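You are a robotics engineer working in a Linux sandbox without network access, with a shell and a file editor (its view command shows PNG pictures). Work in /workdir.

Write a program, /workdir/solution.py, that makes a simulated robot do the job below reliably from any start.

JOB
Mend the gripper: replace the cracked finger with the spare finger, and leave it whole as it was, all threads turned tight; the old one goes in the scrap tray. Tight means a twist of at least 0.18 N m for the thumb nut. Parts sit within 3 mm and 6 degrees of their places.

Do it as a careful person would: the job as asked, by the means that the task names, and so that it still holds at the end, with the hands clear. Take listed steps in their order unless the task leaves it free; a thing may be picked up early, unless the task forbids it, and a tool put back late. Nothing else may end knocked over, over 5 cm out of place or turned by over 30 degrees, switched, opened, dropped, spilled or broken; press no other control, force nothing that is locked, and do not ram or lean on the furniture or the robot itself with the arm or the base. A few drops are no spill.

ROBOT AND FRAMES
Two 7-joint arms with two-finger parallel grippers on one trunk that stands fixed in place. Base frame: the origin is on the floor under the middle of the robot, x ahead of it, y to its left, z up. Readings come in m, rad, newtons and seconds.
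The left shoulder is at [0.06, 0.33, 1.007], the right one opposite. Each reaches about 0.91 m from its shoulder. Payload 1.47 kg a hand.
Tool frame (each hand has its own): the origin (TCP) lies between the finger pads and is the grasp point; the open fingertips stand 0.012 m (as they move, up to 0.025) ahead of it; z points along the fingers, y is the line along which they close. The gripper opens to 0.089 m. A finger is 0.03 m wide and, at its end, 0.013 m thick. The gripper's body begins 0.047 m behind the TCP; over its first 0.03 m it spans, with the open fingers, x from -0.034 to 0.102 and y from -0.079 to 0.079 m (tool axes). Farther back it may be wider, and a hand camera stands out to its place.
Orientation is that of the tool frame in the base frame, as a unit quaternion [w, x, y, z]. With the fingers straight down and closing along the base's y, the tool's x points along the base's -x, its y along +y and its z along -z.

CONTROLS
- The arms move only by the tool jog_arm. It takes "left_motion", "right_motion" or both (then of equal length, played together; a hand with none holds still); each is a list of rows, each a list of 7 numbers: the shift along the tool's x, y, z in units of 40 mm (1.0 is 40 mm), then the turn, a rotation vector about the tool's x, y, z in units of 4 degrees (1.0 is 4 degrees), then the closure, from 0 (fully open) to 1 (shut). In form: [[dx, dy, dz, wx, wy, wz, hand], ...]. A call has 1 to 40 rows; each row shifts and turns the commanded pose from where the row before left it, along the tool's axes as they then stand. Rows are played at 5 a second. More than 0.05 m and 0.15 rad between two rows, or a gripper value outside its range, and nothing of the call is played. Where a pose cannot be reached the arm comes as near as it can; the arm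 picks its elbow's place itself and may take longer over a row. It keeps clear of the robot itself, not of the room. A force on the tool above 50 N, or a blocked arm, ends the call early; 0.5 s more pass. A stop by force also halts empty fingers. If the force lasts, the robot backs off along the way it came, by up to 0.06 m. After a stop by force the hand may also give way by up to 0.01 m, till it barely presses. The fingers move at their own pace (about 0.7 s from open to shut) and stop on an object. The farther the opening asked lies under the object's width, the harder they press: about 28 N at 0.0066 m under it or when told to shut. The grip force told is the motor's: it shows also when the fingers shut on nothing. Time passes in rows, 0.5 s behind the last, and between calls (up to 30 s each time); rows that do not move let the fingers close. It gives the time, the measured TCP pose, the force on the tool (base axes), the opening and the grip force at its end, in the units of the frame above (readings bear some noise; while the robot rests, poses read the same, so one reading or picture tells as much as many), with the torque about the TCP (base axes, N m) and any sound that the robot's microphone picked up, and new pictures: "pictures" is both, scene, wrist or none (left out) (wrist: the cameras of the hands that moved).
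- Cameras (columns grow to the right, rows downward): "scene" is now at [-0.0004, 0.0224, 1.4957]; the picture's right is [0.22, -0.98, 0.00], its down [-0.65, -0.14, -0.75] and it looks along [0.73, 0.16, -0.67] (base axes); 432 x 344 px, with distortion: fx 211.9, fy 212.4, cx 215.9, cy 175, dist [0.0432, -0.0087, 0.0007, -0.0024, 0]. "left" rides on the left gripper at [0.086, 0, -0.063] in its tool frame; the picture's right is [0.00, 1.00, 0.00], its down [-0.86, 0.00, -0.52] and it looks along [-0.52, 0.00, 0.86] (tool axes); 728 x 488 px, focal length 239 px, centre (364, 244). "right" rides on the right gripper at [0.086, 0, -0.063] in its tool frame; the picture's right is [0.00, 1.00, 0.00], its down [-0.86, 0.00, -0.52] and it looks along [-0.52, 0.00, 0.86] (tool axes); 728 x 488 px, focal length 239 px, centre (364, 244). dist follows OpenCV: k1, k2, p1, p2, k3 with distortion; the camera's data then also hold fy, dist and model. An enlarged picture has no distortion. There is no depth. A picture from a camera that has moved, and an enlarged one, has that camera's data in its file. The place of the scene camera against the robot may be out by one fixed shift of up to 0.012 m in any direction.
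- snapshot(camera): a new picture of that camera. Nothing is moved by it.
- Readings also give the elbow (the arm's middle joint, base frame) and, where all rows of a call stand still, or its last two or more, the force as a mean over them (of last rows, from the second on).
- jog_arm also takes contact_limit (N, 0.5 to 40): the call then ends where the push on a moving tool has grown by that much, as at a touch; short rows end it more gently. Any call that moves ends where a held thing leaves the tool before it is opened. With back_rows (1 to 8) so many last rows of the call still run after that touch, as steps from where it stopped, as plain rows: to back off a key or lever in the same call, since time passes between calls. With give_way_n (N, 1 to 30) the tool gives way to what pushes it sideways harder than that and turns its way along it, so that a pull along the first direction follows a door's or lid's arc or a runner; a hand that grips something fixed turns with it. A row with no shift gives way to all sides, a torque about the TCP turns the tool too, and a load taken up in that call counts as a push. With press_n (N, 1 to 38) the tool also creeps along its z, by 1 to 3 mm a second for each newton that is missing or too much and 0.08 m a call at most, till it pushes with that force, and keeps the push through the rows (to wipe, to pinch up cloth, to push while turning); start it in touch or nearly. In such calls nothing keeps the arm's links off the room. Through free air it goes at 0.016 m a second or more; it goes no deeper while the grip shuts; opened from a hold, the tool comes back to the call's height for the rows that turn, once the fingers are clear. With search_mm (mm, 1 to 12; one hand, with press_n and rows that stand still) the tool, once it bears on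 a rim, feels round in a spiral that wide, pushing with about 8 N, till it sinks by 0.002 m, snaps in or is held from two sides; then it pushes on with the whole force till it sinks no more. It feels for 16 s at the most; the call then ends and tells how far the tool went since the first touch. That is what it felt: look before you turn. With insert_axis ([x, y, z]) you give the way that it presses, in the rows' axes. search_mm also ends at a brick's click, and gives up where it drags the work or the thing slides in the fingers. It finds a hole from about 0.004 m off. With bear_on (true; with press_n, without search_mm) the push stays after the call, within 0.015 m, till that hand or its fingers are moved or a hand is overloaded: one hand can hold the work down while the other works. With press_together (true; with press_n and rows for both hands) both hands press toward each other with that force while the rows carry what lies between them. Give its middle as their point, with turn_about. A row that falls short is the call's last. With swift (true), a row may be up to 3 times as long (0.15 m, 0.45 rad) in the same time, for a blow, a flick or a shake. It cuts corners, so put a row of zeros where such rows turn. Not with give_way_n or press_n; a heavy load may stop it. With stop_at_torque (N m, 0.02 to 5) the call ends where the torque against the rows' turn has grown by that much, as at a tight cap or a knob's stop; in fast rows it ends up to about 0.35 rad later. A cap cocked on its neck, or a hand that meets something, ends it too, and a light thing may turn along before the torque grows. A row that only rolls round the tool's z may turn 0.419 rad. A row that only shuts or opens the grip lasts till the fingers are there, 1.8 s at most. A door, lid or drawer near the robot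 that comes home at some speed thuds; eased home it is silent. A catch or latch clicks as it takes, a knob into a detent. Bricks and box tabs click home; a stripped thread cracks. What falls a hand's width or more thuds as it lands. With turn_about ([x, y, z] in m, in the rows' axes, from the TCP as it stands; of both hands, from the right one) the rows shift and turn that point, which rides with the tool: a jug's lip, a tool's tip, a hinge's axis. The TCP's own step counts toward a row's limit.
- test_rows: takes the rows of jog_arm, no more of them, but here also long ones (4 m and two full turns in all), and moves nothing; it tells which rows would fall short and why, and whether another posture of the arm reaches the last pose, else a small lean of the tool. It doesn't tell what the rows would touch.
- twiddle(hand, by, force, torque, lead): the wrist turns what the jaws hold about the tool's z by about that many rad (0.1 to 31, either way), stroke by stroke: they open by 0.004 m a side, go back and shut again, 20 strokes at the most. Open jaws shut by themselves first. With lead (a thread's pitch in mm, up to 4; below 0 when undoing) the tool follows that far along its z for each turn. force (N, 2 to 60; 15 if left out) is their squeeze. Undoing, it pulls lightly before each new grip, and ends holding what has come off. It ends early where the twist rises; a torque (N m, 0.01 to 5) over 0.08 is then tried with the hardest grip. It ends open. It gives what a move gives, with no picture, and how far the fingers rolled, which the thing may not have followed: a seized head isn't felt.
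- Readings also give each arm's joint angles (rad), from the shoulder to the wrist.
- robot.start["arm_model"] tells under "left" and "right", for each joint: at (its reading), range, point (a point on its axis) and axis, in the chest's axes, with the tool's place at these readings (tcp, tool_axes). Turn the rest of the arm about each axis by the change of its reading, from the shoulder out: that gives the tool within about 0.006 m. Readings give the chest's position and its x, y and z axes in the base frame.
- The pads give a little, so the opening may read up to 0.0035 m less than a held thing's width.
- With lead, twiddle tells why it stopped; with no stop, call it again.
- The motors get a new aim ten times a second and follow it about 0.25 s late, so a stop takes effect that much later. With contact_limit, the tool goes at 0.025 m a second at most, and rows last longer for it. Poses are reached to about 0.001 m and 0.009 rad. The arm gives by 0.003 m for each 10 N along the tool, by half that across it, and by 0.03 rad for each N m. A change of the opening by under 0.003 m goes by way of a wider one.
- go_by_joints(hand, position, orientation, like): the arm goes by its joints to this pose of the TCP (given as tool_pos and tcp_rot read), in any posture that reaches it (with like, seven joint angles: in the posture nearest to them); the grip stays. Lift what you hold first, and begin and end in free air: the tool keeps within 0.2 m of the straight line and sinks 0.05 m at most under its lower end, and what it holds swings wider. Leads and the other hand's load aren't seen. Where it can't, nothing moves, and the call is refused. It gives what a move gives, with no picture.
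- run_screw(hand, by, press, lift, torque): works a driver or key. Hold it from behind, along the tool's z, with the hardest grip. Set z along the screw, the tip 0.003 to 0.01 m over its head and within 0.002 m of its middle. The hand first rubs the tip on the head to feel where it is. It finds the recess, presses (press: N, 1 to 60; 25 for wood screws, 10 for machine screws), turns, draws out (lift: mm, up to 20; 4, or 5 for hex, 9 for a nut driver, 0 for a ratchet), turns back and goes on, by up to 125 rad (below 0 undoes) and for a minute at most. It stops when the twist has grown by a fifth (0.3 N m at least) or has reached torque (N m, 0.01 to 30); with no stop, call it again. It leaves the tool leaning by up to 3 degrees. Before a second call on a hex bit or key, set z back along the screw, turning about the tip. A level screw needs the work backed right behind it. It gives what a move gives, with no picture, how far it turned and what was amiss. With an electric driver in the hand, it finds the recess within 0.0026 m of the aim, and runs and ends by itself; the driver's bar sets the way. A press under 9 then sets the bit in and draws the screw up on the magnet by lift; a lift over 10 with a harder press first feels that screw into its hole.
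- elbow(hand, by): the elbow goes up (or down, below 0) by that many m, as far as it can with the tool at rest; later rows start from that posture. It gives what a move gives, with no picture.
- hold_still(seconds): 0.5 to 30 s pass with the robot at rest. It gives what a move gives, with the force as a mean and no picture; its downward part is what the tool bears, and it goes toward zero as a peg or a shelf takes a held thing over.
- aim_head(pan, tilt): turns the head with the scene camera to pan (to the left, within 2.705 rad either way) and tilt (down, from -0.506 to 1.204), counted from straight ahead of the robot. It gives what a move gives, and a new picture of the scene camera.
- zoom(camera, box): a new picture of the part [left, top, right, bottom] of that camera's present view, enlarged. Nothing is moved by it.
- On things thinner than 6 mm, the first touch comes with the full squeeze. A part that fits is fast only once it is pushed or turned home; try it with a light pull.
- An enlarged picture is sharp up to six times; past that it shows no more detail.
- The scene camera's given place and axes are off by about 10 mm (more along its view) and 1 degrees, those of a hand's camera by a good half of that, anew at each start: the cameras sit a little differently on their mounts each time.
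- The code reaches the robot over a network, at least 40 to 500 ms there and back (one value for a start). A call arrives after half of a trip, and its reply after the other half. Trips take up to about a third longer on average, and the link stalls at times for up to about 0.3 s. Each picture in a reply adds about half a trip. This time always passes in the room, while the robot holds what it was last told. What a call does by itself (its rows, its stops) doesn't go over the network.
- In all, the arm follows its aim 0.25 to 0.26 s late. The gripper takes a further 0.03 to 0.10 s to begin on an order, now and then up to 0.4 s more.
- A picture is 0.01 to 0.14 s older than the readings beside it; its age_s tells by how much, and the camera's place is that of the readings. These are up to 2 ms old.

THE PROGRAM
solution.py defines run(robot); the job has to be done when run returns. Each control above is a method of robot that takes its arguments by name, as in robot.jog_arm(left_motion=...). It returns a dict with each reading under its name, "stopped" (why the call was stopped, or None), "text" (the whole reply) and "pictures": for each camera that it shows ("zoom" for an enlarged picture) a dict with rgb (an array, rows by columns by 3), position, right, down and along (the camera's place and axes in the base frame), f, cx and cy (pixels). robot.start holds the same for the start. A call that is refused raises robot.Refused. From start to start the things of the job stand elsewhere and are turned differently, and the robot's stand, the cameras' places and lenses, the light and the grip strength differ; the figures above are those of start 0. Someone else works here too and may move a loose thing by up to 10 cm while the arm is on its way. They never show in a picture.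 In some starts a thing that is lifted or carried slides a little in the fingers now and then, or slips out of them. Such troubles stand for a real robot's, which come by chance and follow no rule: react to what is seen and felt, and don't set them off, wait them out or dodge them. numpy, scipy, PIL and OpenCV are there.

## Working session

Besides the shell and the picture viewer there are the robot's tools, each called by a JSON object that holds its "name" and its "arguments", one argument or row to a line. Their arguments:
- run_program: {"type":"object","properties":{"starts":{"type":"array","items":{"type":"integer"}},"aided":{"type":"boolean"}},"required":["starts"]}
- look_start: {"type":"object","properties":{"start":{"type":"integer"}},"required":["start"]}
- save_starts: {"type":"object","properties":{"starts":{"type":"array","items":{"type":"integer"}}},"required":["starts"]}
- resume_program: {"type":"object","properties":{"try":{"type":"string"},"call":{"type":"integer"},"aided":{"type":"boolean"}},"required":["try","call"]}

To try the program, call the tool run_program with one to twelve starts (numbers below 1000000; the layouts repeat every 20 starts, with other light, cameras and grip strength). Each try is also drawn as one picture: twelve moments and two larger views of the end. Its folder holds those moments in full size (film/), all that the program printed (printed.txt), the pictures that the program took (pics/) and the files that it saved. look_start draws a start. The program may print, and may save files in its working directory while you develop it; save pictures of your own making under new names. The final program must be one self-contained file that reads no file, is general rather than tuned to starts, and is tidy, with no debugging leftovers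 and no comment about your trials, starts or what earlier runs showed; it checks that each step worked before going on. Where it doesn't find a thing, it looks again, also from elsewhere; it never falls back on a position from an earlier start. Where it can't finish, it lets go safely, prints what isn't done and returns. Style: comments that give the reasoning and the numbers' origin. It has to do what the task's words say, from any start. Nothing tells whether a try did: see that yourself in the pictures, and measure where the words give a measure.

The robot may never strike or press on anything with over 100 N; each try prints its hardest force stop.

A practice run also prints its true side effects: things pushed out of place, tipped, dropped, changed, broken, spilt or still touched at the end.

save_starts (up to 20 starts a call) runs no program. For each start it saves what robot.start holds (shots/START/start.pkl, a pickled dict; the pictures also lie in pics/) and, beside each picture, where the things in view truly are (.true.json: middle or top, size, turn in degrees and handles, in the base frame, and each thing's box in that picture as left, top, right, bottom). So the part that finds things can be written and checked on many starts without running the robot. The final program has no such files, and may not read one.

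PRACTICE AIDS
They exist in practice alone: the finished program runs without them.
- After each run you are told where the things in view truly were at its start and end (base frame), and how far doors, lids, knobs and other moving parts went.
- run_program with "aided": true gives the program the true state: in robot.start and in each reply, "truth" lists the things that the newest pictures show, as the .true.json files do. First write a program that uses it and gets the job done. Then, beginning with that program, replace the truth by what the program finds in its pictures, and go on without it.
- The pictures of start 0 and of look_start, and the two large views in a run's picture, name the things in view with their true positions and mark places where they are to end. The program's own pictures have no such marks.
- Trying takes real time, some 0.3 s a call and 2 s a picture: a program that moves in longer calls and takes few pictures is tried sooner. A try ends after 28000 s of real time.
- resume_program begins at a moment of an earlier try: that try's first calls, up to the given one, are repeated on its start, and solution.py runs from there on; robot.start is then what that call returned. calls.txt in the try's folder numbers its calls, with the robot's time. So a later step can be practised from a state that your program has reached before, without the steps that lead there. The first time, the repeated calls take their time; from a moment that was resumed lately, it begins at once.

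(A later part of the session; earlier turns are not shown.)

```bash
cd /workdir && cat src/70_job.py devtail.py
```

```text
# ---------------------------------------------------------------- the job

BENCH, TRAY, STUD = "on the bench", "in the scrap tray", "on the stud"
DETOUR = 3.0  # the cost of setting a part down on the way, to grip it anew or with the other hand
TIGHT = 0.28  # N m: half as much again as the 0.18 asked for


class Job(Bench):
    """The steps of the repair."""

    # -- planning

    def grasps(self, arm, part):
        """Ways to grip the part: (cost, (arm, tool pose, the part's width, the fingers' opening))."""
        turns = arm.bearing(part.pose.p) - part.pose.yaw + np.arange(-2, 2.1, 0.4) if part.round else (0, np.pi)
        for (rank, (x, width)), turn, lean in itertools.product(enumerate(part.grips), turns, (0, 0.2, -0.2, 0.4, -0.4)):
            # The fingertips end 0.002 over the part's underside; a leaning hand grips nearer its lower corner.
            aside = np.clip(-0.04 * lean, -0.011, 0.011)
            height = 0.002 + (0.015 - abs(aside)) * abs(np.sin(lean))
            tool = part.pose @ downward((x, 0, height), turn, lean) @ Pose((-aside, 0, -tip_reach(width)))
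            cost = arm.strain(tool.shifted(0.025 * UP)) + 0.6 * rank + 3 * abs(lean)
            if part.round and self.on_stud(part):
                cost += abs(wrap(tool.yaw - self.stud.yaw))
            cost += 0.3 * min(1.0, sum(arm.pose.apart(tool)))  # stay with the grip that the hand is over
            yield cost, (arm, tool, width, width + 0.016)
            yield cost + 0.5, (arm, tool, width, width + 0.007)

    def places(self, arm, part, hold, goal):
        """Poses in which the part may be set down, with their costs."""
        if goal == STUD:
            # Held far from its hole, a finger would pivot between the pads instead of sliding on.
            if abs(hold.inverse()((0, 0, 0.02))[0]) < 0.045:
                for turn in (0, 0.4, -0.4, np.pi) if part.round else (0,):
                    yield min(abs(turn), 0.5), self.seat(part).nudged((0, 0, 0, 0, 0, turn))
        elif goal == TRAY:
            turns = np.add.outer((0, np.pi), (0, 0.25, -0.25, 0.5, -0.5)).ravel()
            for x, y, turn in itertools.product((0, 0.012, -0.012), (0, 0.012, -0.012, 0.024, -0.024), turns):
                middle = self.tray.pose.nudged((x, y, 0.004, 0, 0, turn))
                yield 10 * np.hypot(x, y) + 0.3 * abs(np.sin(turn)), middle @ Pose((0.0365, 0, 0))
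        else:
            # Beside or before the fixture, near by, and handy for the arm that takes the part on.
            taker = self.nearest_arm(self.tray.pose.p if part is self.old else self.stud.p)
            grip = np.array([part.grips[0][0], 0, 0])
            turns = np.arange(-2, 2.1, 0.4) if part.round else np.arange(-np.pi, np.pi, np.pi / 8)
            for x, y in itertools.product(np.arange(-0.1, 0.061, 0.02), np.arange(-0.3, 0.301, 0.02)):
                point = self.fixture.pose((x, y, 0))
                cost = 3 * np.linalg.norm((point - part.pose(grip))[:2]) + 4 * max(0.0, -0.05 - x)
                for turn in turns:
                    yaw = taker.bearing(point) + turn
                    onward = taker.strain(downward(point + 0.06 * UP, yaw - turn * part.round))
                    yield cost + onward, level(point, yaw) @ Pose(-grip)

    def plan_place(self, arm, part, hold, goal, terrain):
        """The best tool pose for setting the part down, and its cost; None if there is none."""
        hand = hand_body(round(part.grips[0][1] + 0.014, 3))
        to_tool = hold.inverse()

        def extra_cost(place):
            tool = place @ to_tool
            cost = arm.strain(tool.shifted(0.025 * UP)) + tool.tilt
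            if goal != STUD and cost < np.inf:
                cost += terrain.crowding(place(part.body), (0.004, 0.008, 0.014) if goal == TRAY else (0.02, 0.03, 0.045))
            return cost + terrain.crowding(tool(hand[hand[:, 2] < 0.015] if goal == STUD else hand)) if cost < np.inf else cost

        place, cost = cheapest(self.places(arm, part, hold, goal), extra_cost)
        return place and place @ to_tool, cost

    def plan_grasp(self, part, goal):
        """The grip and the arm that best serve to take the part to its goal."""
        terrain = self.terrain(but=part)

        def extra_cost(grasp):
            arm, tool, _, opening = grasp
            cost = terrain.crowding(tool(hand_body(round(opening, 3))))
            if goal != BENCH and cost < np.inf:
                cost += min(DETOUR, self.plan_place(arm, part, self.held_as(part, tool), goal, terrain)[1])
            return cost

        arms = [self.nearest_arm(self.stud.p)] if part.round and self.on_stud(part) else self.arms
        grasp, _ = cheapest([option for arm in arms for option in self.grasps(arm, part)], extra_cost)
        if grasp is None:
            raise Trouble(f"the {part.name} lies where no hand can grip it")
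        return grasp

    @staticmethod
    def held_as(part, tool):
        """The part's pose in the tool frame once the pads have centred it and squared it up."""
        hold = tool.inverse() @ part.pose
        across = np.array([0, -1.0 if part.round else np.sign(hold.R[1, 1]), 0])
        axis = hold.R[:, 2] * (1, 0, 1) / np.hypot(*hold.R[::2, 2])
        return Pose(hold.p * (1, 0, 1), np.column_stack([np.cross(across, axis), across, axis]))

    # -- picking and placing

    def pick(self, part, goal):
        """Grips the part and lifts it clear. Returns the arm that holds it, or None."""
        arm, tool, width, opening = self.plan_grasp(part, goal)
        for _ in range(6):
            if not arm.calibrated:
                self.overlook(arm, tool.p * (1, 1, 0) + self.stud.p * UP)
            self.go(arm, tool.shifted(0.015 * UP), opening)
            if self.on_stud(part):
                self.align(arm)
            if not self.sight(arm, part, part.pose):
                self.find(part, arm)
            looker, before = arm, opening
            arm, tool, width, opening = self.plan_grasp(part, goal)
            if arm is looker and opening == before and arm.is_over(tool, 0.005, 0.1):
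                break
        else:
            return None

        start = arm.pose
        if not arm.lower(tool):
            if arm.pose.p[2] - tool.p[2] > 0.004:  # it came down on something
                arm.move(arm.raised(start.p[2] - arm.pose.p[2]))
                return None
            arm.move(arm.raised(0.0015))
            tool = arm.pose
        arm.set_fingers(0)
        if abs(arm.opening - width + 0.001) < 0.004:
            arm.part, arm.hold = part, self.held_as(part, tool)
            if self.lift(arm):
                return arm
            arm.feel(tool)
        arm.set_fingers(opening)
        self.fly(arm, arm.pose)
        return None

    def lift(self, arm):
        """Draws the held part off its stud, or out from under the fixture's fingers. Tells whether it came."""
        part, terrain = arm.part, self.terrain(but=arm.part)
        body = (arm.pose @ arm.hold)(part.body)
        if self.on_stud(part):
            return arm.feel(arm.raised(self.stud.p[2] + STUD_TOP + 0.004 - body[:, 2].min()))
        if terrain.depth(body, 0.004) > 0.035:
            both = np.vstack([body, arm.pose(hand_body(round(arm.opening, 3)))]) + 0.003 * UP
            shifts = [(far, self.stud.R @ rot(turn * UP) @ (far, 0, 0))
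                      for far in (0.01, 0.02, 0.03, 0.045) for turn in np.arange(8) * np.pi / 4]
            shift, _ = cheapest(shifts, lambda shift: terrain.crowding(both + shift, (0.006,)))
            if shift is not None:
                arm.feel(arm.raised(0.003), arm.raised(0.003).shifted(shift))
        return arm.feel(arm.raised(0.012))

    def place(self, arm, goal):
        """Sets the held part down at its goal or, if this grip does not allow that, on the bench."""
        part = arm.part
        for attempt in range(8):
            if not self.inspect(arm) and goal == STUD:
                goal = BENCH
            tool, cost = self.plan_place(arm, part, arm.hold, goal, self.terrain(but=part))
            if goal != BENCH and cost > DETOUR:
                goal = BENCH
                tool, cost = self.plan_place(arm, part, arm.hold, goal, self.terrain(but=part))
            if tool is None:
                raise Trouble(f"there is no room to set the {part.name} down")
            # The chamfers take up about 2 mm; the arm itself is good to 1 mm.
            if attempt and arm.is_over(tool, *((0.0012, 0.025) if goal == STUD else (0.01, 0.15))):
                height = (tool @ arm.hold).p[2]
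                arm.lower(tool.shifted(-0.002 * UP))
                if goal == STUD:
                    self.align(arm)
                    self.inspect(arm)
                if (arm.pose @ arm.hold).p[2] - height < 0.004:
                    break
                self.lift(arm)
                continue
            self.go(arm, tool)
            if goal == STUD:
                self.align(arm)
            elif goal == TRAY:
                self.find(self.tray, arm)
            else:
                self.review(arm)
        else:
            raise Trouble(f"the {part.name} could not be set down {goal}")
        part.pose = arm.pose @ arm.hold
        arm.set_fingers(arm.opening + 0.014)
        self.fly(arm, arm.pose)
        if goal == STUD:
            self.align(arm)
        if not self.sight(arm, part, part.pose):
            self.find(part, arm)

    def lies(self, part, goal):
        """Whether the part, as last seen, is at its goal."""
        if goal == BENCH:
            return part.pose.p[2] - self.stud.p[2] < 0.02
        if goal == TRAY:
            return np.all(np.abs(self.tray.pose.inverse()(part.pose(part.body))) < (0.073, 0.053, 0.024))
        # Until it is clamped, a finger tips forward by 5 degrees and its hole stands 0.003 high.
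        offset = self.seat(part).inverse() @ part.pose
        return (self.on_stud(part) and offset.p[2] < 0.0045 and offset.tilt < 0.14
                and (part.round or abs(offset.yaw) < 0.06))

    def bring(self, part, goal):
        """Takes the part to its goal, fetching it anew as often as it is moved or slips."""
        for _ in range(8):
            try:
                if part is self.nut and self.on_stud(part):
                    self.unscrew()
                arm = next((arm for arm in self.arms if arm.part), None) or self.pick(part, goal)
                if arm:
                    self.place(arm, goal)
            except Slipped:
                print(f"The {part.name} slipped out; looking for it.")
                self.recover(part)
            if self.lies(part, goal):
                return
        raise Trouble(f"the {part.name} could not be put {goal}")

    def recover(self, part):
        arm = next(arm for arm in self.arms if not arm.resting)
        self.fly(arm, arm.pose)
        arm.set_fingers(0.06)
        if not (self.on_stud(part) and self.sight(arm, part, self.seat(part))):
            self.find(part, arm)

    # -- the thread

    def nut_rise(self):
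        """Brings the hand over the nut and measures how far that stands over its tight place."""
        arm = self.nearest_arm(self.stud.p)
        self.go(arm, downward(self.nut.pose((0, 0, 0.045)), self.stud.yaw), 0.042)
        self.align(arm)
        guesses = [self.stud.shifted(height * UP) for height in NUT_SEAT + np.arange(-0.001, 0.01, 0.0005)]
        pose = self.measure(arm, self.nut, guesses, (0.0002, 0.0002, 0.003, 0.01, 0.01, 0))
        if pose is None:
            raise Trouble("the thumb nut is not seen on its stud")
        self.nut.pose = self.stud.shifted((pose((0, 0, self.nut.height))[2] - self.nut.height - self.stud.p[2]) * UP)
        return self.nut.pose.p[2] - self.stud.p[2] - NUT_SEAT

    def twist(self, by, torque):
        """Turns the nut, gripped over its whole height so that it cannot work out of the fingers."""
        arm = self.nearest_arm(self.stud.p)
        tool = downward(self.nut.pose((0, 0, tip_reach(0.026))), self.stud.yaw)
        arm.lower(tool)
        hold = self.held_as(self.nut, tool)
        reply = arm.twiddle(by, torque)
        if arm.opening < 0.029:  # it holds the nut, which has come off
            arm.part, arm.hold, arm.closure = self.nut, hold, 1.0
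        return reply

    def unscrew(self):
        """Undoes the nut to the thread's end and two thirds of a turn on, two turns at a time."""
        for _ in range(8):
            left = 2 * np.pi * max(0.0, THREAD - self.nut_rise()) / PITCH + 4
            self.twist(-min(left, 15), 0.5)
            if left <= 15 or any(arm.part for arm in self.arms):
                self.nut.pose = self.seat(self.nut)
                return
        raise Trouble("the thumb nut does not come undone")

    def tighten(self):
        """Runs the nut down until it stops at its tight height and bears the twist."""
        stopped = False
        for _ in range(10):
            rise = self.nut_rise()
            if stopped and rise < 0.0006 and self.bears_twist():
                return
            stopped = self.twist(min(15, 2 * np.pi * max(0.0, rise) / PITCH + 6), TIGHT)["stopped"]
        raise Trouble("the thumb nut could not be turned tight")

    def bears_twist(self):
        arm = self.nearest_arm(self.stud.p)
        arm.lower(downward(self.nut.pose((0, 0, tip_reach(0.026))), self.stud.yaw))
        before = arm.torque[2]
        arm.set_fingers(0)
        arm.move(*[arm.pose.nudged((0, 0, 0, 0, 0, turn)) for turn in np.arange(1, 11) * 0.03], stop_at_torque=TIGHT)
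        twist = abs(arm.torque[2] - before)
        arm.set_fingers(0.042)
        return twist > 0.2

    # -- all of it

    def survey(self):
        self.find_fixture()
        for thing in (self.tray, self.spare):
            self.find(thing, next(arm for arm in self.arms if not arm.resting))

    def steps(self):
        return [("find the gripper, the scrap tray and the spare finger", self.survey),
                ("take the thumb nut off", lambda: self.bring(self.nut, BENCH)),
                ("take the collar off", lambda: self.bring(self.collar, BENCH)),
                ("put the cracked finger in the scrap tray", lambda: self.bring(self.old, TRAY)),
                ("fit the spare finger", lambda: self.bring(self.spare, STUD)),
                ("put the collar on", lambda: self.bring(self.collar, STUD)),
                ("put the thumb nut on", lambda: self.bring(self.nut, STUD)),
                ("turn the thumb nut tight", self.tighten)]

    def stand_back(self):
        """Sets down what a hand still holds and takes both hands clear."""
        for arm in self.arms:
            try:
                if arm.part:
                    self.place(arm, BENCH)
                self.rest(arm)
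            except (Trouble, Slipped, self.robot.Refused) as why:
                print(f"The {arm.side} hand could not stand back: {why}")


def run(robot):
    job = Job(robot)
    for arm in job.arms:
        arm.calibrate()
    steps = job.steps()
    try:
        while steps:
            steps[0][1]()
            steps.pop(0)
        print("The gripper is mended.")
    except (Trouble, robot.Refused) as why:
        print(f"Stopped, as {why}. Not done: {'; '.join(name for name, _ in steps)}.")
    job.stand_back()


# ======== development logging
import time as _time, traceback as _tb
np.set_printoptions(precision=1, suppress=True, linewidth=220)
_LOG = []; _N = [0]; _T = [0.0]; _J = [None]; _PIC = [None]; _TRUTH = [None]
def _log(*a):
    with open('log.txt', 'a') as f: f.write(f'[{_N[0]:3d} {_T[0]:6.1f}] ' + ' '.join(str(x) for x in a) + '\n')
def _P(p):
    if p is None: return 'None'
    j = _J[0]
    if j and j.side: p = j.stud.inverse() @ p
    return f'{p.p*1e3} y{np.degrees(p.yaw):.1f} t{np.degrees(p.tilt):.1f}'
class _Robot:
    def __init__(s, r): s._r = r; s.start = r.start; s.Refused = r.Refused
    def __getattr__(s, name):
        def call(**kw):
            r = getattr(s._r, name)(**kw); _N[0] += 1; _T[0] = r.get('time_s', _T[0])
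            if r.get('truth'): _TRUTH[0] = r['truth']
            if name in ('jog_arm', 'twiddle'):
                side = kw.get('hand') or ('left' if 'left_motion' in kw else 'right')
                w, x, y, z = r[side + '_tcp_rot']; P = Pose(r[side + '_tool_pos'], Rotation.from_quat([x, y, z, w]).as_matrix())
                o = {k: (len(v) if 'motion' in k else v) for k, v in kw.items() if k not in ('pictures', 'hand')}
                ex = [l for l in r['text'].split('\n') if not l.startswith(('left_', 'right_', 'chest', 'head', 'time', 'stopped', 'left joints', 'right joints'))]
                _log(' ', name[:3], side[0], *[f'{k[:2]}={v:.3g}' for k, v in o.items()], _P(P), 'F', np.array(r[side + '_force']), 'Tz', r[side + '_torque'][2],
                     'w', round(r[side + '_width'] * 1e3, 1), r[side + '_grip_force'], 'j3', round(r[side + '_joint angles'][2], 1), 'j7', round(r[side + '_joint angles'][6], 1), (r['stopped'] or '').replace('the force on the tool changed by as much as was asked','TOUCH')[:150].split('; the commanded')[0], *ex)
            return r
        return call
def _wrap(cls, name, show=None):
    f = getattr(cls, name)
    def g(s, *a, **k):
        nm = [getattr(x, 'name', getattr(x, 'side', x if isinstance(x, (str, float)) else '')) for x in a]
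        if show is None: _log('>', name, *nm)
        r = f(s, *a, **k)
        if show: _log('=', name, *nm, show(s, a, r))
        return r
    setattr(cls, name, g)
for _n in ('pick', 'place', 'bring', 'find', 'recover', 'unscrew', 'tighten'): _wrap(Job, _n)
_wrap(Job, 'nut_rise', lambda s, a, r: round(r * 1e3, 2))
_wrap(Job, 'bears_twist', lambda s, a, r: r)
_wrap(Job, 'plan_grasp', lambda s, a, r: f'{r[0].side} {_P(r[1])} open {r[3]:.3f}')
_wrap(Job, 'inspect', lambda s, a, r: f'{r} {a[0].hold.p*1e3} pitch {np.degrees(np.arctan2(a[0].hold.R[0,2],-a[0].hold.R[2,2])):.1f}')
_wrap(Arm, 'calibrate', lambda s, a, r: f'{s.side} {s.calibrated} {s.mount.p*1e3}')
_fit = fit_outline; _SH = [0]
def fit_outline(view, outline, pose, *a):
    p, sh = _fit(view, outline, pose, *a); _SH[0] = sh
    im = view.rgb.astype(np.uint8)[..., ::-1].copy(); pts = p(outline[:, :3])
    for q, ok in zip(view.project(pts), view.shows(pts)):
        if abs(q).max() < 5000: cv2.circle(im, (int(q[0] * 4 - 2), int(q[1] * 4 - 2)), 5, (0, 255, 0) if ok else (255, 0, 255), -1, shift=2)
    cv2.putText(im, f'{sh:.2f}', (660, 20), 0, 0.6, (0, 0, 255), 2)
    cv2.imwrite(f'fit{_N[0]:03d}.jpg', im, [1, 80])
    return p, sh
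_wrap(Bench, 'measure', lambda s, a, r: f'{_SH[0]:.2f} {_P(r)}')
_sweep = sweep
def sweep(view, thing, *a):
    t = _time.process_time(); p, sc = _sweep(view, thing, *a); _log('= sweep', thing.name, f'{sc:.2f}', _P(p), f'{_time.process_time()-t:.1f}s'); return p, sc
_init = Job.__init__
def _i(s, r): _init(s, r); _J[0] = s
Job.__init__ = _i
_run = run
def run(robot):
    try: _run(_Robot(robot))
    except Exception: _log(_tb.format_exc()); print(_tb.format_exc()[-600:])
    if _J[0].side: _log('stud', _J[0].stud.p * 1e3, np.degrees(_J[0].stud.yaw))
```

```bash
cd /workdir && ls runs | tail -8; ls runs/012_start3 | head -20; cat runs/012_start3/log.txt | cut -c1-210 | head -150
```

```text
010_start16
010_start5
010_start6
011_start0
012_start1
012_start16
012_start3
012_start5
calls.txt
film
film.png
fit001.jpg
fit002.jpg
fit007.jpg
fit011.jpg
fit015.jpg
fit016.jpg
fit022.jpg
fit023.jpg
fit029.jpg
fit030.jpg
fit033.jpg
fit036.jpg
fit037.jpg
fit041.jpg
fit043.jpg
fit044.jpg
fit048.jpg
[  1    0.0] = calibrate left True [ 84.8   5.3 -54.3]
[  2    0.0] = calibrate right True [ 85.3  -0.5 -58.2]
[  2    0.0] = sweep gripper 0.21 [700.4 -13.1 740. ] y0.7 t0.0 0.9s
[  3    0.0] = sweep gripper 0.33 [698.4 -11.1 740. ] y0.7 t0.0 0.2s
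[  4   11.2]   jog l le=29 [ 378.8  391.  1046.3] y11.6 t0.1 F [0.5 0.3 0.3] Tz -0.03 w 89.0 0.1 j3 -0.1 j7 0.1 
[  5   16.9]   jog r ri=24 [680.2 -13.3 909.8] y27.2 t5.5 F [ 0.  -0.4 -0.1] Tz 0.01 w 88.7 0.0 j3 -0.9 j7 -0.3 
[  6   16.9] = sweep gripper 0.35 [707.4   0.9 740. ] y0.7 t0.0 0.2s
[  7   16.9] = measure right gripper   0.88 [707.7   1.2 740.2] y-0.2 t0.3
[  8   16.9] > find scrap tray right
[  9   16.9] = sweep scrap tray 0.45 [-56.2 156.8   0. ] y69.2 t0.0 1.0s
[  9   16.9] > find spare finger right
[ 10   16.9] = sweep spare finger 0.22 [   0.4 -177.6    0. ] y20.2 t0.0 1.0s
[ 11   16.9] = measure right spare finger   0.84 [  -0.2 -180.5   -2.1] y16.5 t0.2
[ 11   16.9] > bring thumb nut on the bench
[ 11   16.9] > unscrew
[ 12   21.7]   jog r ri=2 [-27.3  21.5 169.8] y27.5 t5.5 F [-0.4  0.3 -0.6] Tz 0.02 w 88.7 0.1 j3 -0.9 j7 -0.3 
[ 13   23.2]   jog r ri=2 [-27.2  21.5 169.8] y27.5 t5.5 F [-0.4  0.8 -0.5] Tz 0.05 w 42.0 0.0 j3 -0.9 j7 -0.3 
[ 14   25.0]   jog r ri=6 [  0.7   1.9 118.9] y-0.3 t0.5 F [-0.4  0.   0. ] Tz -0.02 w 42.0 0.2 j3 -0.9 j7 0.2 
[ 15   25.0] = measure right gripper   0.94 [ 1.3 36.2 -1.2] y-0.0 t0.4
[ 16   25.0] = measure right thumb nut   1.00 [-0.1  0.4 68.5] y0.0 t0.7
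[ 16   25.0] = nut_rise 0.54
[ 17   29.4]   jog r ri=16 co=6 [-0.  -0.7 94.9] y-0.3 t0.3 F [0.3 0.  0.5] Tz 0.02 w 42.0 0.1 j3 -0.9 j7 0.2 
[ 18   92.8]   twi r by=-15 le=-1 to=0.5 [-0.4 -1.5 95.6] y140.2 t0.8 F [ 0.1  0.1 -0.3] Tz 0.0 w 38.9 0.0 j3 0.1 j7 -2.0  fingers rolled: -14.992 strokes: 6
[ 19   94.0]   jog r ri=2 [  0.1  -0.5 120.8] y140.2 t0.8 F [-0.6 -0.2  0.5] Tz 0.0 w 38.9 0.0 j3 0.1 j7 -2.0 
[ 20   95.0]   jog r ri=2 [ -0.   -0.5 120.4] y140.2 t0.8 F [-0.5 -0.4  0.2] Tz 0.0 w 41.8 0.0 j3 0.1 j7 -2.0 
[ 21  100.1]   jog r ri=22 [ -0.2  -1.3 119.7] y-0.2 t0.5 F [0.5 0.1 0.1] Tz 0.02 w 41.8 0.0 j3 -0.2 j7 0.4 
[ 22  100.1] = measure right gripper   0.91 [ 0.1 36.1  2. ] y0.1 t0.5
[ 23  100.1] = measure right thumb nut   1.00 [-0.1 -0.2 69.7] y-0.0 t0.6
[ 23  100.1] = nut_rise 1.68
[ 24  103.9]   jog r ri=13 co=6 [-1.   0.6 95.1] y-0.0 t0.1 F [0.3 0.3 0.2] Tz -0.07 w 41.8 0.1 j3 -0.2 j7 0.4 
[ 25  167.6]   twi r by=-15 le=-1 to=0.5 [ 0.1 -1.5 98.3] y140.2 t0.7 F [-0.3  0.4 -0.4] Tz 0.01 w 37.9 0.0 j3 0.3 j7 -1.9  fingers rolled: -14.992 strokes: 6
[ 26  168.7]   jog r ri=2 [ -0.2  -0.3 121.1] y140.2 t0.8 F [ 0.3 -0.3 -0.2] Tz 0.02 w 37.9 0.2 j3 0.3 j7 -1.9 
[ 27  169.7]   jog r ri=2 [ -0.   -1.3 120.5] y140.2 t0.7 F [-0.3  0.2 -0.9] Tz 0.01 w 42.3 0.1 j3 0.3 j7 -1.9 
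[ 28  174.8]   jog r ri=22 [  0.8   1.3 119.3] y-0.0 t0.2 F [ 0.4  0.7 -0.5] Tz -0.01 w 42.3 0.1 j3 -0.0 j7 0.4 
[ 29  174.8] = measure right gripper   0.92 [ 0.9 36.7 -0.4] y0.0 t0.4
[ 30  174.8] = measure right thumb nut   1.00 [-0.  -0.3 72.3] y-0.0 t0.6
[ 30  174.8] = nut_rise 4.28
[ 31  178.6]   jog r ri=13 co=6 [-0.3  0.6 97.1] y-0.0 t0.3 F [-0.7  0.4  0.1] Tz 0.02 w 42.3 0.0 j3 -0.0 j7 0.4 
[ 32  238.3]   twi r by=-14.8 le=-1 to=0.5 [ -0.1   1.3 104. ] y-170.3 t0.3 F [-0.7  0.2 -0.2] Tz 0.01 w 25.2 27.7 j3 0.4 j7 -2.8 it has come off its thread and is still held fingers rolled: -12.741 strokes: 7
[ 32  238.3] > place right on the bench
[ 33  238.3] = measure right thumb nut   0.94 [ 0.1  1.3 78.4] y-170.3 t0.3
[ 33  238.3] = inspect right True [-0.2  0.  25.6] pitch 0.3
[ 34  245.2]   jog r ri=27 [-81.2 -84.3  62. ] y20.5 t0.4 F [ 0.2 -0.9  0.1] Tz 0.0 w 25.2 28.3 j3 -0.1 j7 -0.0 
[ 35  245.2] = sweep spare finger 0.36 [   0.1 -178.6    0. ] y16.2 t0.0 0.9s
[ 36  245.2] = measure right spare finger   0.86 [  -0.2 -180.    -0.3] y17.0 t0.5
[ 37  245.2] = measure right thumb nut   0.93 [-81.2 -84.3  36.4] y20.5 t0.3
[ 37  245.2] = inspect right True [-0.2  0.  25.6] pitch 0.2
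[ 38  252.2]   jog r ri=21 co=6 [-79.3 -84.5  25.4] y20.6 t0.0 F [-0.9  1.5  1. ] Tz 0.0 w 25.2 28.1 j3 -0.0 j7 -0.0 
[ 39  253.4]   jog r ri=2 [-78.2 -85.   24.9] y20.6 t0.1 F [ 0.3 -0.8  0.3] Tz 0.02 w 39.1 0.1 j3 -0.0 j7 -0.0 
[ 40  254.6]   jog r ri=3 [-79.1 -84.9  60.7] y20.6 t0.0 F [-0.6 -1.5  0.1] Tz 0.0 w 39.1 0.0 j3 -0.0 j7 -0.0 
[ 41  254.6] = measure right thumb nut   1.00 [-78.6 -85.    0.1] y20.6 t0.3
[ 41  254.6] > bring collar on the bench
[ 41  254.6] > pick collar on the bench
[ 41  254.6] = plan_grasp collar on the bench right [-0.5  0.1 87.2] y1.7 t0.0 open 0.039
[ 42  257.4]   jog r ri=9 [  0.1   1.1 107.2] y1.6 t0.3 F [-1.  -0.2 -0.8] Tz 0.01 w 39.1 0.1 j3 -0.1 j7 0.4 
[ 43  257.4] = measure right gripper   0.94 [ 0.9 35.9 -1. ] y-0.0 t0.5
[ 44  257.4] = measure right collar   0.99 [ 0.8  0.2 61.1] y-0.0 t0.5
[ 44  257.4] = plan_grasp collar on the bench right [ 0.6  0.1 88.1] y1.7 t0.5 open 0.039
[ 45  260.9]   jog r ri=12 co=6 [-0.7 -1.5 89. ] y1.7 t0.7 F [ 0.3 -0.1  0.3] Tz 0.01 w 39.1 0.1 j3 -0.1 j7 0.4 
[ 46  262.2]   jog r ri=2 [-0.7 -1.6 89. ] y1.7 t0.7 F [0.3 0.7 0.6] Tz -0.01 w 22.8 27.8 j3 -0.1 j7 0.4 
[ 47  265.0]   jog r ri=10 co=6 [ -0.7  -2.1 106. ] y1.7 t0.7 F [0.6 0.  0. ] Tz 0.02 w 22.8 28.0 j3 -0.1 j7 0.4 
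[ 47  265.0] > place right on the bench
[ 48  265.0] = measure right collar   1.00 [-0.3 -2.1 78.2] y1.7 t0.4
[ 48  265.0] = inspect right True [ 0.1  0.  27.8] pitch 0.3
[ 49  268.2]   jog r ri=9 [   0.5 -101.8   65.2] y16.7 t0.1 F [-0.5  0.5  0. ] Tz 0.01 w 22.8 28.0 j3 -0.0 j7 -0.0 
[ 50  268.2] = sweep thumb nut 0.08 [ 78.2 -13.1   0. ] y0.2 t0.0 0.2s
[ 51  268.2] = sweep spare finger 0.24 [   0.7 -178.3    0. ] y20.2 t0.0 0.8s
[ 52  268.2] = measure right spare finger   0.86 [  -0.8 -182.2   -2. ] y17.6 t1.9
[ 53  268.2] = measure right collar   1.00 [   0.5 -101.9   37.3] y16.7 t0.1
[ 53  268.2] = inspect right True [-0.1  0.  27.9] pitch 0.2
[ 54  275.5]   jog r ri=22 co=6 [   1.1 -104.1   29.6] y16.6 t0.2 F [0.1 0.4 0.4] Tz -0.01 w 22.8 28.3 j3 -0.0 j7 -0.0 stopped in row 22 (right hand): TOUCH
[ 56  277.9]   jog r ri=2 [   1.1 -104.1   29.5] y16.6 t0.2 F [-0.5 -0.3  0.1] Tz 0.01 w 36.9 0.0 j3 -0.0 j7 -0.0 
[ 57  279.1]   jog r ri=3 [  -0.1 -106.    60.3] y16.6 t0.3 F [-0.7  0.1  0.7] Tz 0.02 w 36.9 0.1 j3 -0.0 j7 -0.0 
[ 58  279.1] = measure right collar   1.00 [  -0.1 -105.6    0.7] y16.6 t0.2
[ 58  279.1] > bring cracked finger in the scrap tray
[ 58  279.1] > pick cracked finger in the scrap tray
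[ 58  279.1] = plan_grasp cracked finger in the scrap tray left [-68.6   0.2  75.5] y0.0 t0.0 open 0.042
[ 59  285.2]   jog r ri=25 [-327.2 -355.1  305. ] y-11.3 t0.3 F [ 0.7  0.2 -0.4] Tz 0.02 w 36.9 0.2 j3 -0.2 j7 0.1 
[ 60  286.3]   jog l le=2 [-330.4  425.3  306.9] y11.7 t0.2 F [ 0.4 -0.2 -0.2] Tz 0.0 w 89.0 0.1 j3 -0.1 j7 0.1 
[ 61  287.7]   jog l le=2 [-330.4  425.3  306.9] y11.7 t0.2 F [ 0.5  0.  -0.7] Tz 0.0 w 42.4 0.1 j3 -0.1 j7 0.1 
[ 62  294.1]   jog l le=29 [-69.5   0.1  92.8] y-0.2 t0.3 F [ 1.  -1.1 -0.6] Tz 0.0 w 42.4 0.0 j3 0.2 j7 0.6 
[ 63  294.1] = measure left gripper   0.89 [-1.4 36.2 -0.5] y-0.0 t0.2
[ 64  294.1] = measure left cracked finger   0.84 [ 0.5 -0.3 50.1] y-0.4 t1.4
[ 64  294.1] = plan_grasp cracked finger in the scrap tray left [-29.2  -0.2  76.4] y-0.4 t1.4 open 0.036
[ 65  295.8]   jog l le=2 [-69.7  -1.4  95.2] y-0.2 t0.3 F [0.2 0.2 0. ] Tz 0.0 w 42.4 0.1 j3 0.2 j7 0.6 
[ 66  296.8]   jog l le=2 [-69.7  -1.4  95.1] y-0.2 t0.3 F [ 0.4  0.  -0.2] Tz -0.03 w 36.5 0.1 j3 0.2 j7 0.6 
[ 67  298.2]   jog l le=4 [-30.4  -0.5  96.9] y-0.7 t1.6 F [ 0.8 -0.8 -1.1] Tz -0.01 w 36.5 0.0 j3 0.2 j7 0.6 
[ 68  298.2] = measure left gripper   0.96 [-1.8 35.1  1. ] y-0.1 t0.3
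[ 69  298.2] = measure left cracked finger   0.85 [-0.5 -0.5 49.3] y-0.4 t0.7
[ 69  298.2] = plan_grasp cracked finger in the scrap tray left [-68.7  -0.1  75.5] y-0.4 t0.7 open 0.042
[ 70  300.0]   jog l le=2 [-30.1  -0.3  96.5] y-0.7 t1.6 F [-0.1  0.1  0. ] Tz 0.01 w 36.5 0.0 j3 0.2 j7 0.6 
[ 71  301.2]   jog l le=2 [-30.1  -0.3  96.5] y-0.7 t1.6 F [-0.1  0.3  0.4] Tz 0.03 w 42.6 0.0 j3 0.2 j7 0.6 
[ 72  302.6]   jog l le=3 [-66.8   0.9  92.6] y-0.2 t1.1 F [-0.4 -0.4 -0.3] Tz -0.01 w 42.6 0.0 j3 0.2 j7 0.6 
[ 73  302.6] = measure left gripper   0.92 [-0.  35.  -0.1] y0.1 t0.1
[ 74  302.6] = measure left cracked finger   0.87 [ 0.3 -0.6 50.7] y-0.4 t2.3
[ 74  302.6] = plan_grasp cracked finger in the scrap tray left [-29.8  -0.4  76.5] y-0.4 t2.3 open 0.036
[ 75  304.3]   jog l le=2 [-67.9   1.9  95.9] y-0.2 t1.0 F [-0.2  0.2  0. ] Tz 0.02 w 42.6 0.0 j3 0.2 j7 0.6 
[ 76  305.5]   jog l le=2 [-67.9   1.9  95.8] y-0.2 t1.0 F [ 0.5 -0.2 -0.6] Tz 0.0 w 36.4 0.0 j3 0.2 j7 0.6 
[ 77  306.8]   jog l le=3 [-30.4  -1.3  98. ] y-0.2 t2.1 F [ 0.  -0.6  0.5] Tz 0.03 w 36.4 0.1 j3 0.2 j7 0.6 
[ 78  306.8] = measure left gripper   0.94 [-1.7 36.3  0.9] y0.1 t0.2
[ 79  306.8] = measure left cracked finger   0.87 [ 0.5 -0.4 50.5] y-0.3 t1.7
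[ 79  306.8] = plan_grasp cracked finger in the scrap tray left [-29.3  -0.3  76.6] y-0.3 t1.7 open 0.036
[ 80  310.5]   jog l le=12 co=6 [-30.   -1.5  76. ] y-0.3 t1.6 F [-0.2 -0.3  0. ] Tz 0.02 w 36.4 0.1 j3 0.2 j7 0.6 
[ 81  311.8]   jog l le=2 [-30.1  -1.4  76.1] y-0.3 t1.6 F [ 0.2  0.  -0.6] Tz 0.0 w 20.1 27.9 j3 0.2 j7 0.6 
[ 82  315.8]   jog l le=17 co=6 [-31.4  -2.  108.4] y-0.3 t1.6 F [-0.3 -0.2  0.1] Tz -0.01 w 20.1 27.9 j3 0.2 j7 0.6 
[ 82  315.8] > place left in the scrap tray
[ 83  315.8] = measure left cracked finger   0.67 [-1.4 -2.  81.5] y-0.4 t1.5
[ 83  315.8] = inspect left True [29.2  0.1 27.7] pitch 0.1
[ 84  319.4]   jog l le=13 [-53.4 165.2  95. ] y69.0 t0.4 F [ 1.   0.  -0.2] Tz -0.03 w 20.1 27.5 j3 -0.1 j7 1.5 
[ 84  319.4] > find scrap tray left
[ 85  319.4] = sweep scrap tray 0.36 [-56.4 168.2   0. ] y69.2 t0.0 1.3s
[ 86  319.4] = measure left cracked finger   0.76 [-42.6 192.9  67.6] y68.9 t0.3
[ 86  319.4] = inspect left True [29.6  0.1 27.6] pitch 0.1
[ 87  329.5]   jog l le=38 co=6 [-53.2 175.5  32.3] y69.4 t0.0 F [-0.6 -0.2  2.8] Tz 0.05 w 20.1 27.8 j3 -0.1 j7 1.5 
[ 88  330.8]   jog l le=2 [-54.4 175.3  30.4] y69.4 t0.0 F [-0.7 -0.2  0.8] Tz 0.01 w 34.2 0.1 j3 -0.1 j7 1.5 
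[ 89  332.0]   jog l le=3 [-53.2 174.3  59.9] y69.4 t0.0 F [-0.7 -0.8 -0.6] Tz 0.02 w 34.2 0.0 j3 -0.1 j7 1.5 
[ 90  332.0] = measure left cracked finger   0.83 [-41.9 201.6   3.7] y69.2 t0.1
[ 90  332.0] > bring spare finger on the stud
[ 90  332.0] > pick spare finger on the stud
[ 90  332.0] = plan_grasp spare finger on the stud right [ -28.6 -190.3   24.2] y17.6 t1.9 open 0.036
[ 91  337.9]   jog l le=24 [-330.3  427.2  308. ] y11.4 t0.6 F [-1.   0.2  1.1] Tz -0.03 w 34.2 0.1 j3 -0.2 j7 0.1 
[ 92  343.2]   jog r ri=23 [ -30.3 -189.6   62.2] y17.7 t1.5 F [-0.6  0.3  0.9] Tz 0.0 w 36.9 0.0 j3 -0.1 j7 -0.2 
[ 93  343.2] = measure right spare finger   0.86 [   0.7 -180.1    0.7] y17.1 t1.0
[ 93  343.2] = plan_grasp spare finger on the stud right [ -27.5 -188.7   27.2] y17.1 t1.0 open 0.036
[ 94  348.3]   jog r ri=20 co=6 [ -26.3 -188.8   28.2] y17.2 t0.9 F [ 0.3 -0.2 -0.4] Tz 0.03 w 36.9 0.0 j3 -0.1 j7 -0.2 
[ 95  349.5]   jog r ri=2 [ -26.5 -188.8   27.9] y17.2 t0.9 F [0.1 0.5 0.5] Tz 0.03 w 20.0 28.0 j3 -0.1 j7 -0.2 
[ 96  351.6]   jog r ri=7 co=6 [ -26.3 -189.6   40.4] y17.2 t0.9 F [-0.3 -0.4  0. ] Tz -0.01 w 20.0 27.9 j3 -0.1 j7 -0.2 
[ 96  351.6] > place right on the stud
[ 97  351.6] = measure right spare finger   0.74 [   1.  -181.4   13.1] y17.1 t0.7
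[ 97  351.6] = inspect right True [28.1  0.1 27.8] pitch 0.2
[ 98  354.9]   jog r ri=12 [-26.1   0.4 112.1] y-0.2 t0.7 F [-0.4 -1.3 -0.4] Tz 0.02 w 20.0 28.3 j3 -0.1 j7 0.4 
[ 99  354.9] = measure right gripper   0.94 [ 1.8 35.7  0.3] y-0.0 t0.4
[100  354.9] = measure right spare finger   0.71 [ 0.2  0.8 84. ] y-0.4 t0.2
[100  354.9] = inspect right True [27.3  0.1 28.3] pitch 0.5
[101  360.2]   jog r ri=20 co=6 [-28.4   0.3  77.3] y-0.1 t0.5 F [-1.8 -0.5  2.6] Tz -0.03 w 20.0 27.6 j3 -0.1 j7 0.4 
[102  360.2] = measure right gripper   0.98 [-0.4 36.6  1.3] y0.1 t0.5
[103  360.2] = measure right spare finger   0.67 [ 0.5  0.2 48.2] y-0.2 t0.4
[103  360.2] = inspect right True [27.8  0.1 28.2] pitch 0.5
[104  362.4]   jog r ri=2 [-28.5   0.4  77.1] y-0.1 t0.5 F [-0.1  0.   0. ] Tz -0.02 w 34.0 0.0 j3 -0.1 j7 0.4 
[105  363.5]   jog r ri=2 [-27.7  -0.4  89.4] y0.4 t0.3 F [0.3 0.  0.2] Tz 0.03 w 34.0 0.1 j3 -0.1 j7 0.4 
[106  363.5] = measure right gripper   0.98 [ 0.3 35.6 -0.1] y-0.0 t0.4
[107  363.5] = measure right spare finger   0.69 [ 3.8  0.1 47.9] y-0.3 t1.3
[107  363.5] > pick spare finger on the stud
[107  363.5] = plan_grasp spare finger on the stud right [-25.8   0.1  74.2] y-0.3 t1.3 open 0.036
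[108  365.3]   jog r ri=2 [-25.5  -0.2  94.1] y-0.5 t1.2 F [ 0.8  0.  -0.4] Tz -0.01 w 34.0 0.1 j3 -0.1 j7 0.4 
[109  365.3] = measure right spare finger   0.78 [-0.7 -0.1 50.3] y-0.2 t3.0
[109  365.3] = plan_grasp spare finger on the stud right [-31.1  -0.2  75.8] y-0.2 t3.0 open 0.036
[110  367.0]   jog r ri=2 [-31.3   0.8  97.7] y-0.1 t3.1 F [0.4 0.1 0.1] Tz -0.02 w 34.0 0.0 j3 -0.1 j7 0.4 
[111  367.0] = measure right gripper   0.95 [ 0.2 36.6  1.2] y-0.0 t0.3
[112  367.0] = measure right spare finger   0.85 [ 0.5  0.  51.8] y-0.3 t5.4
```

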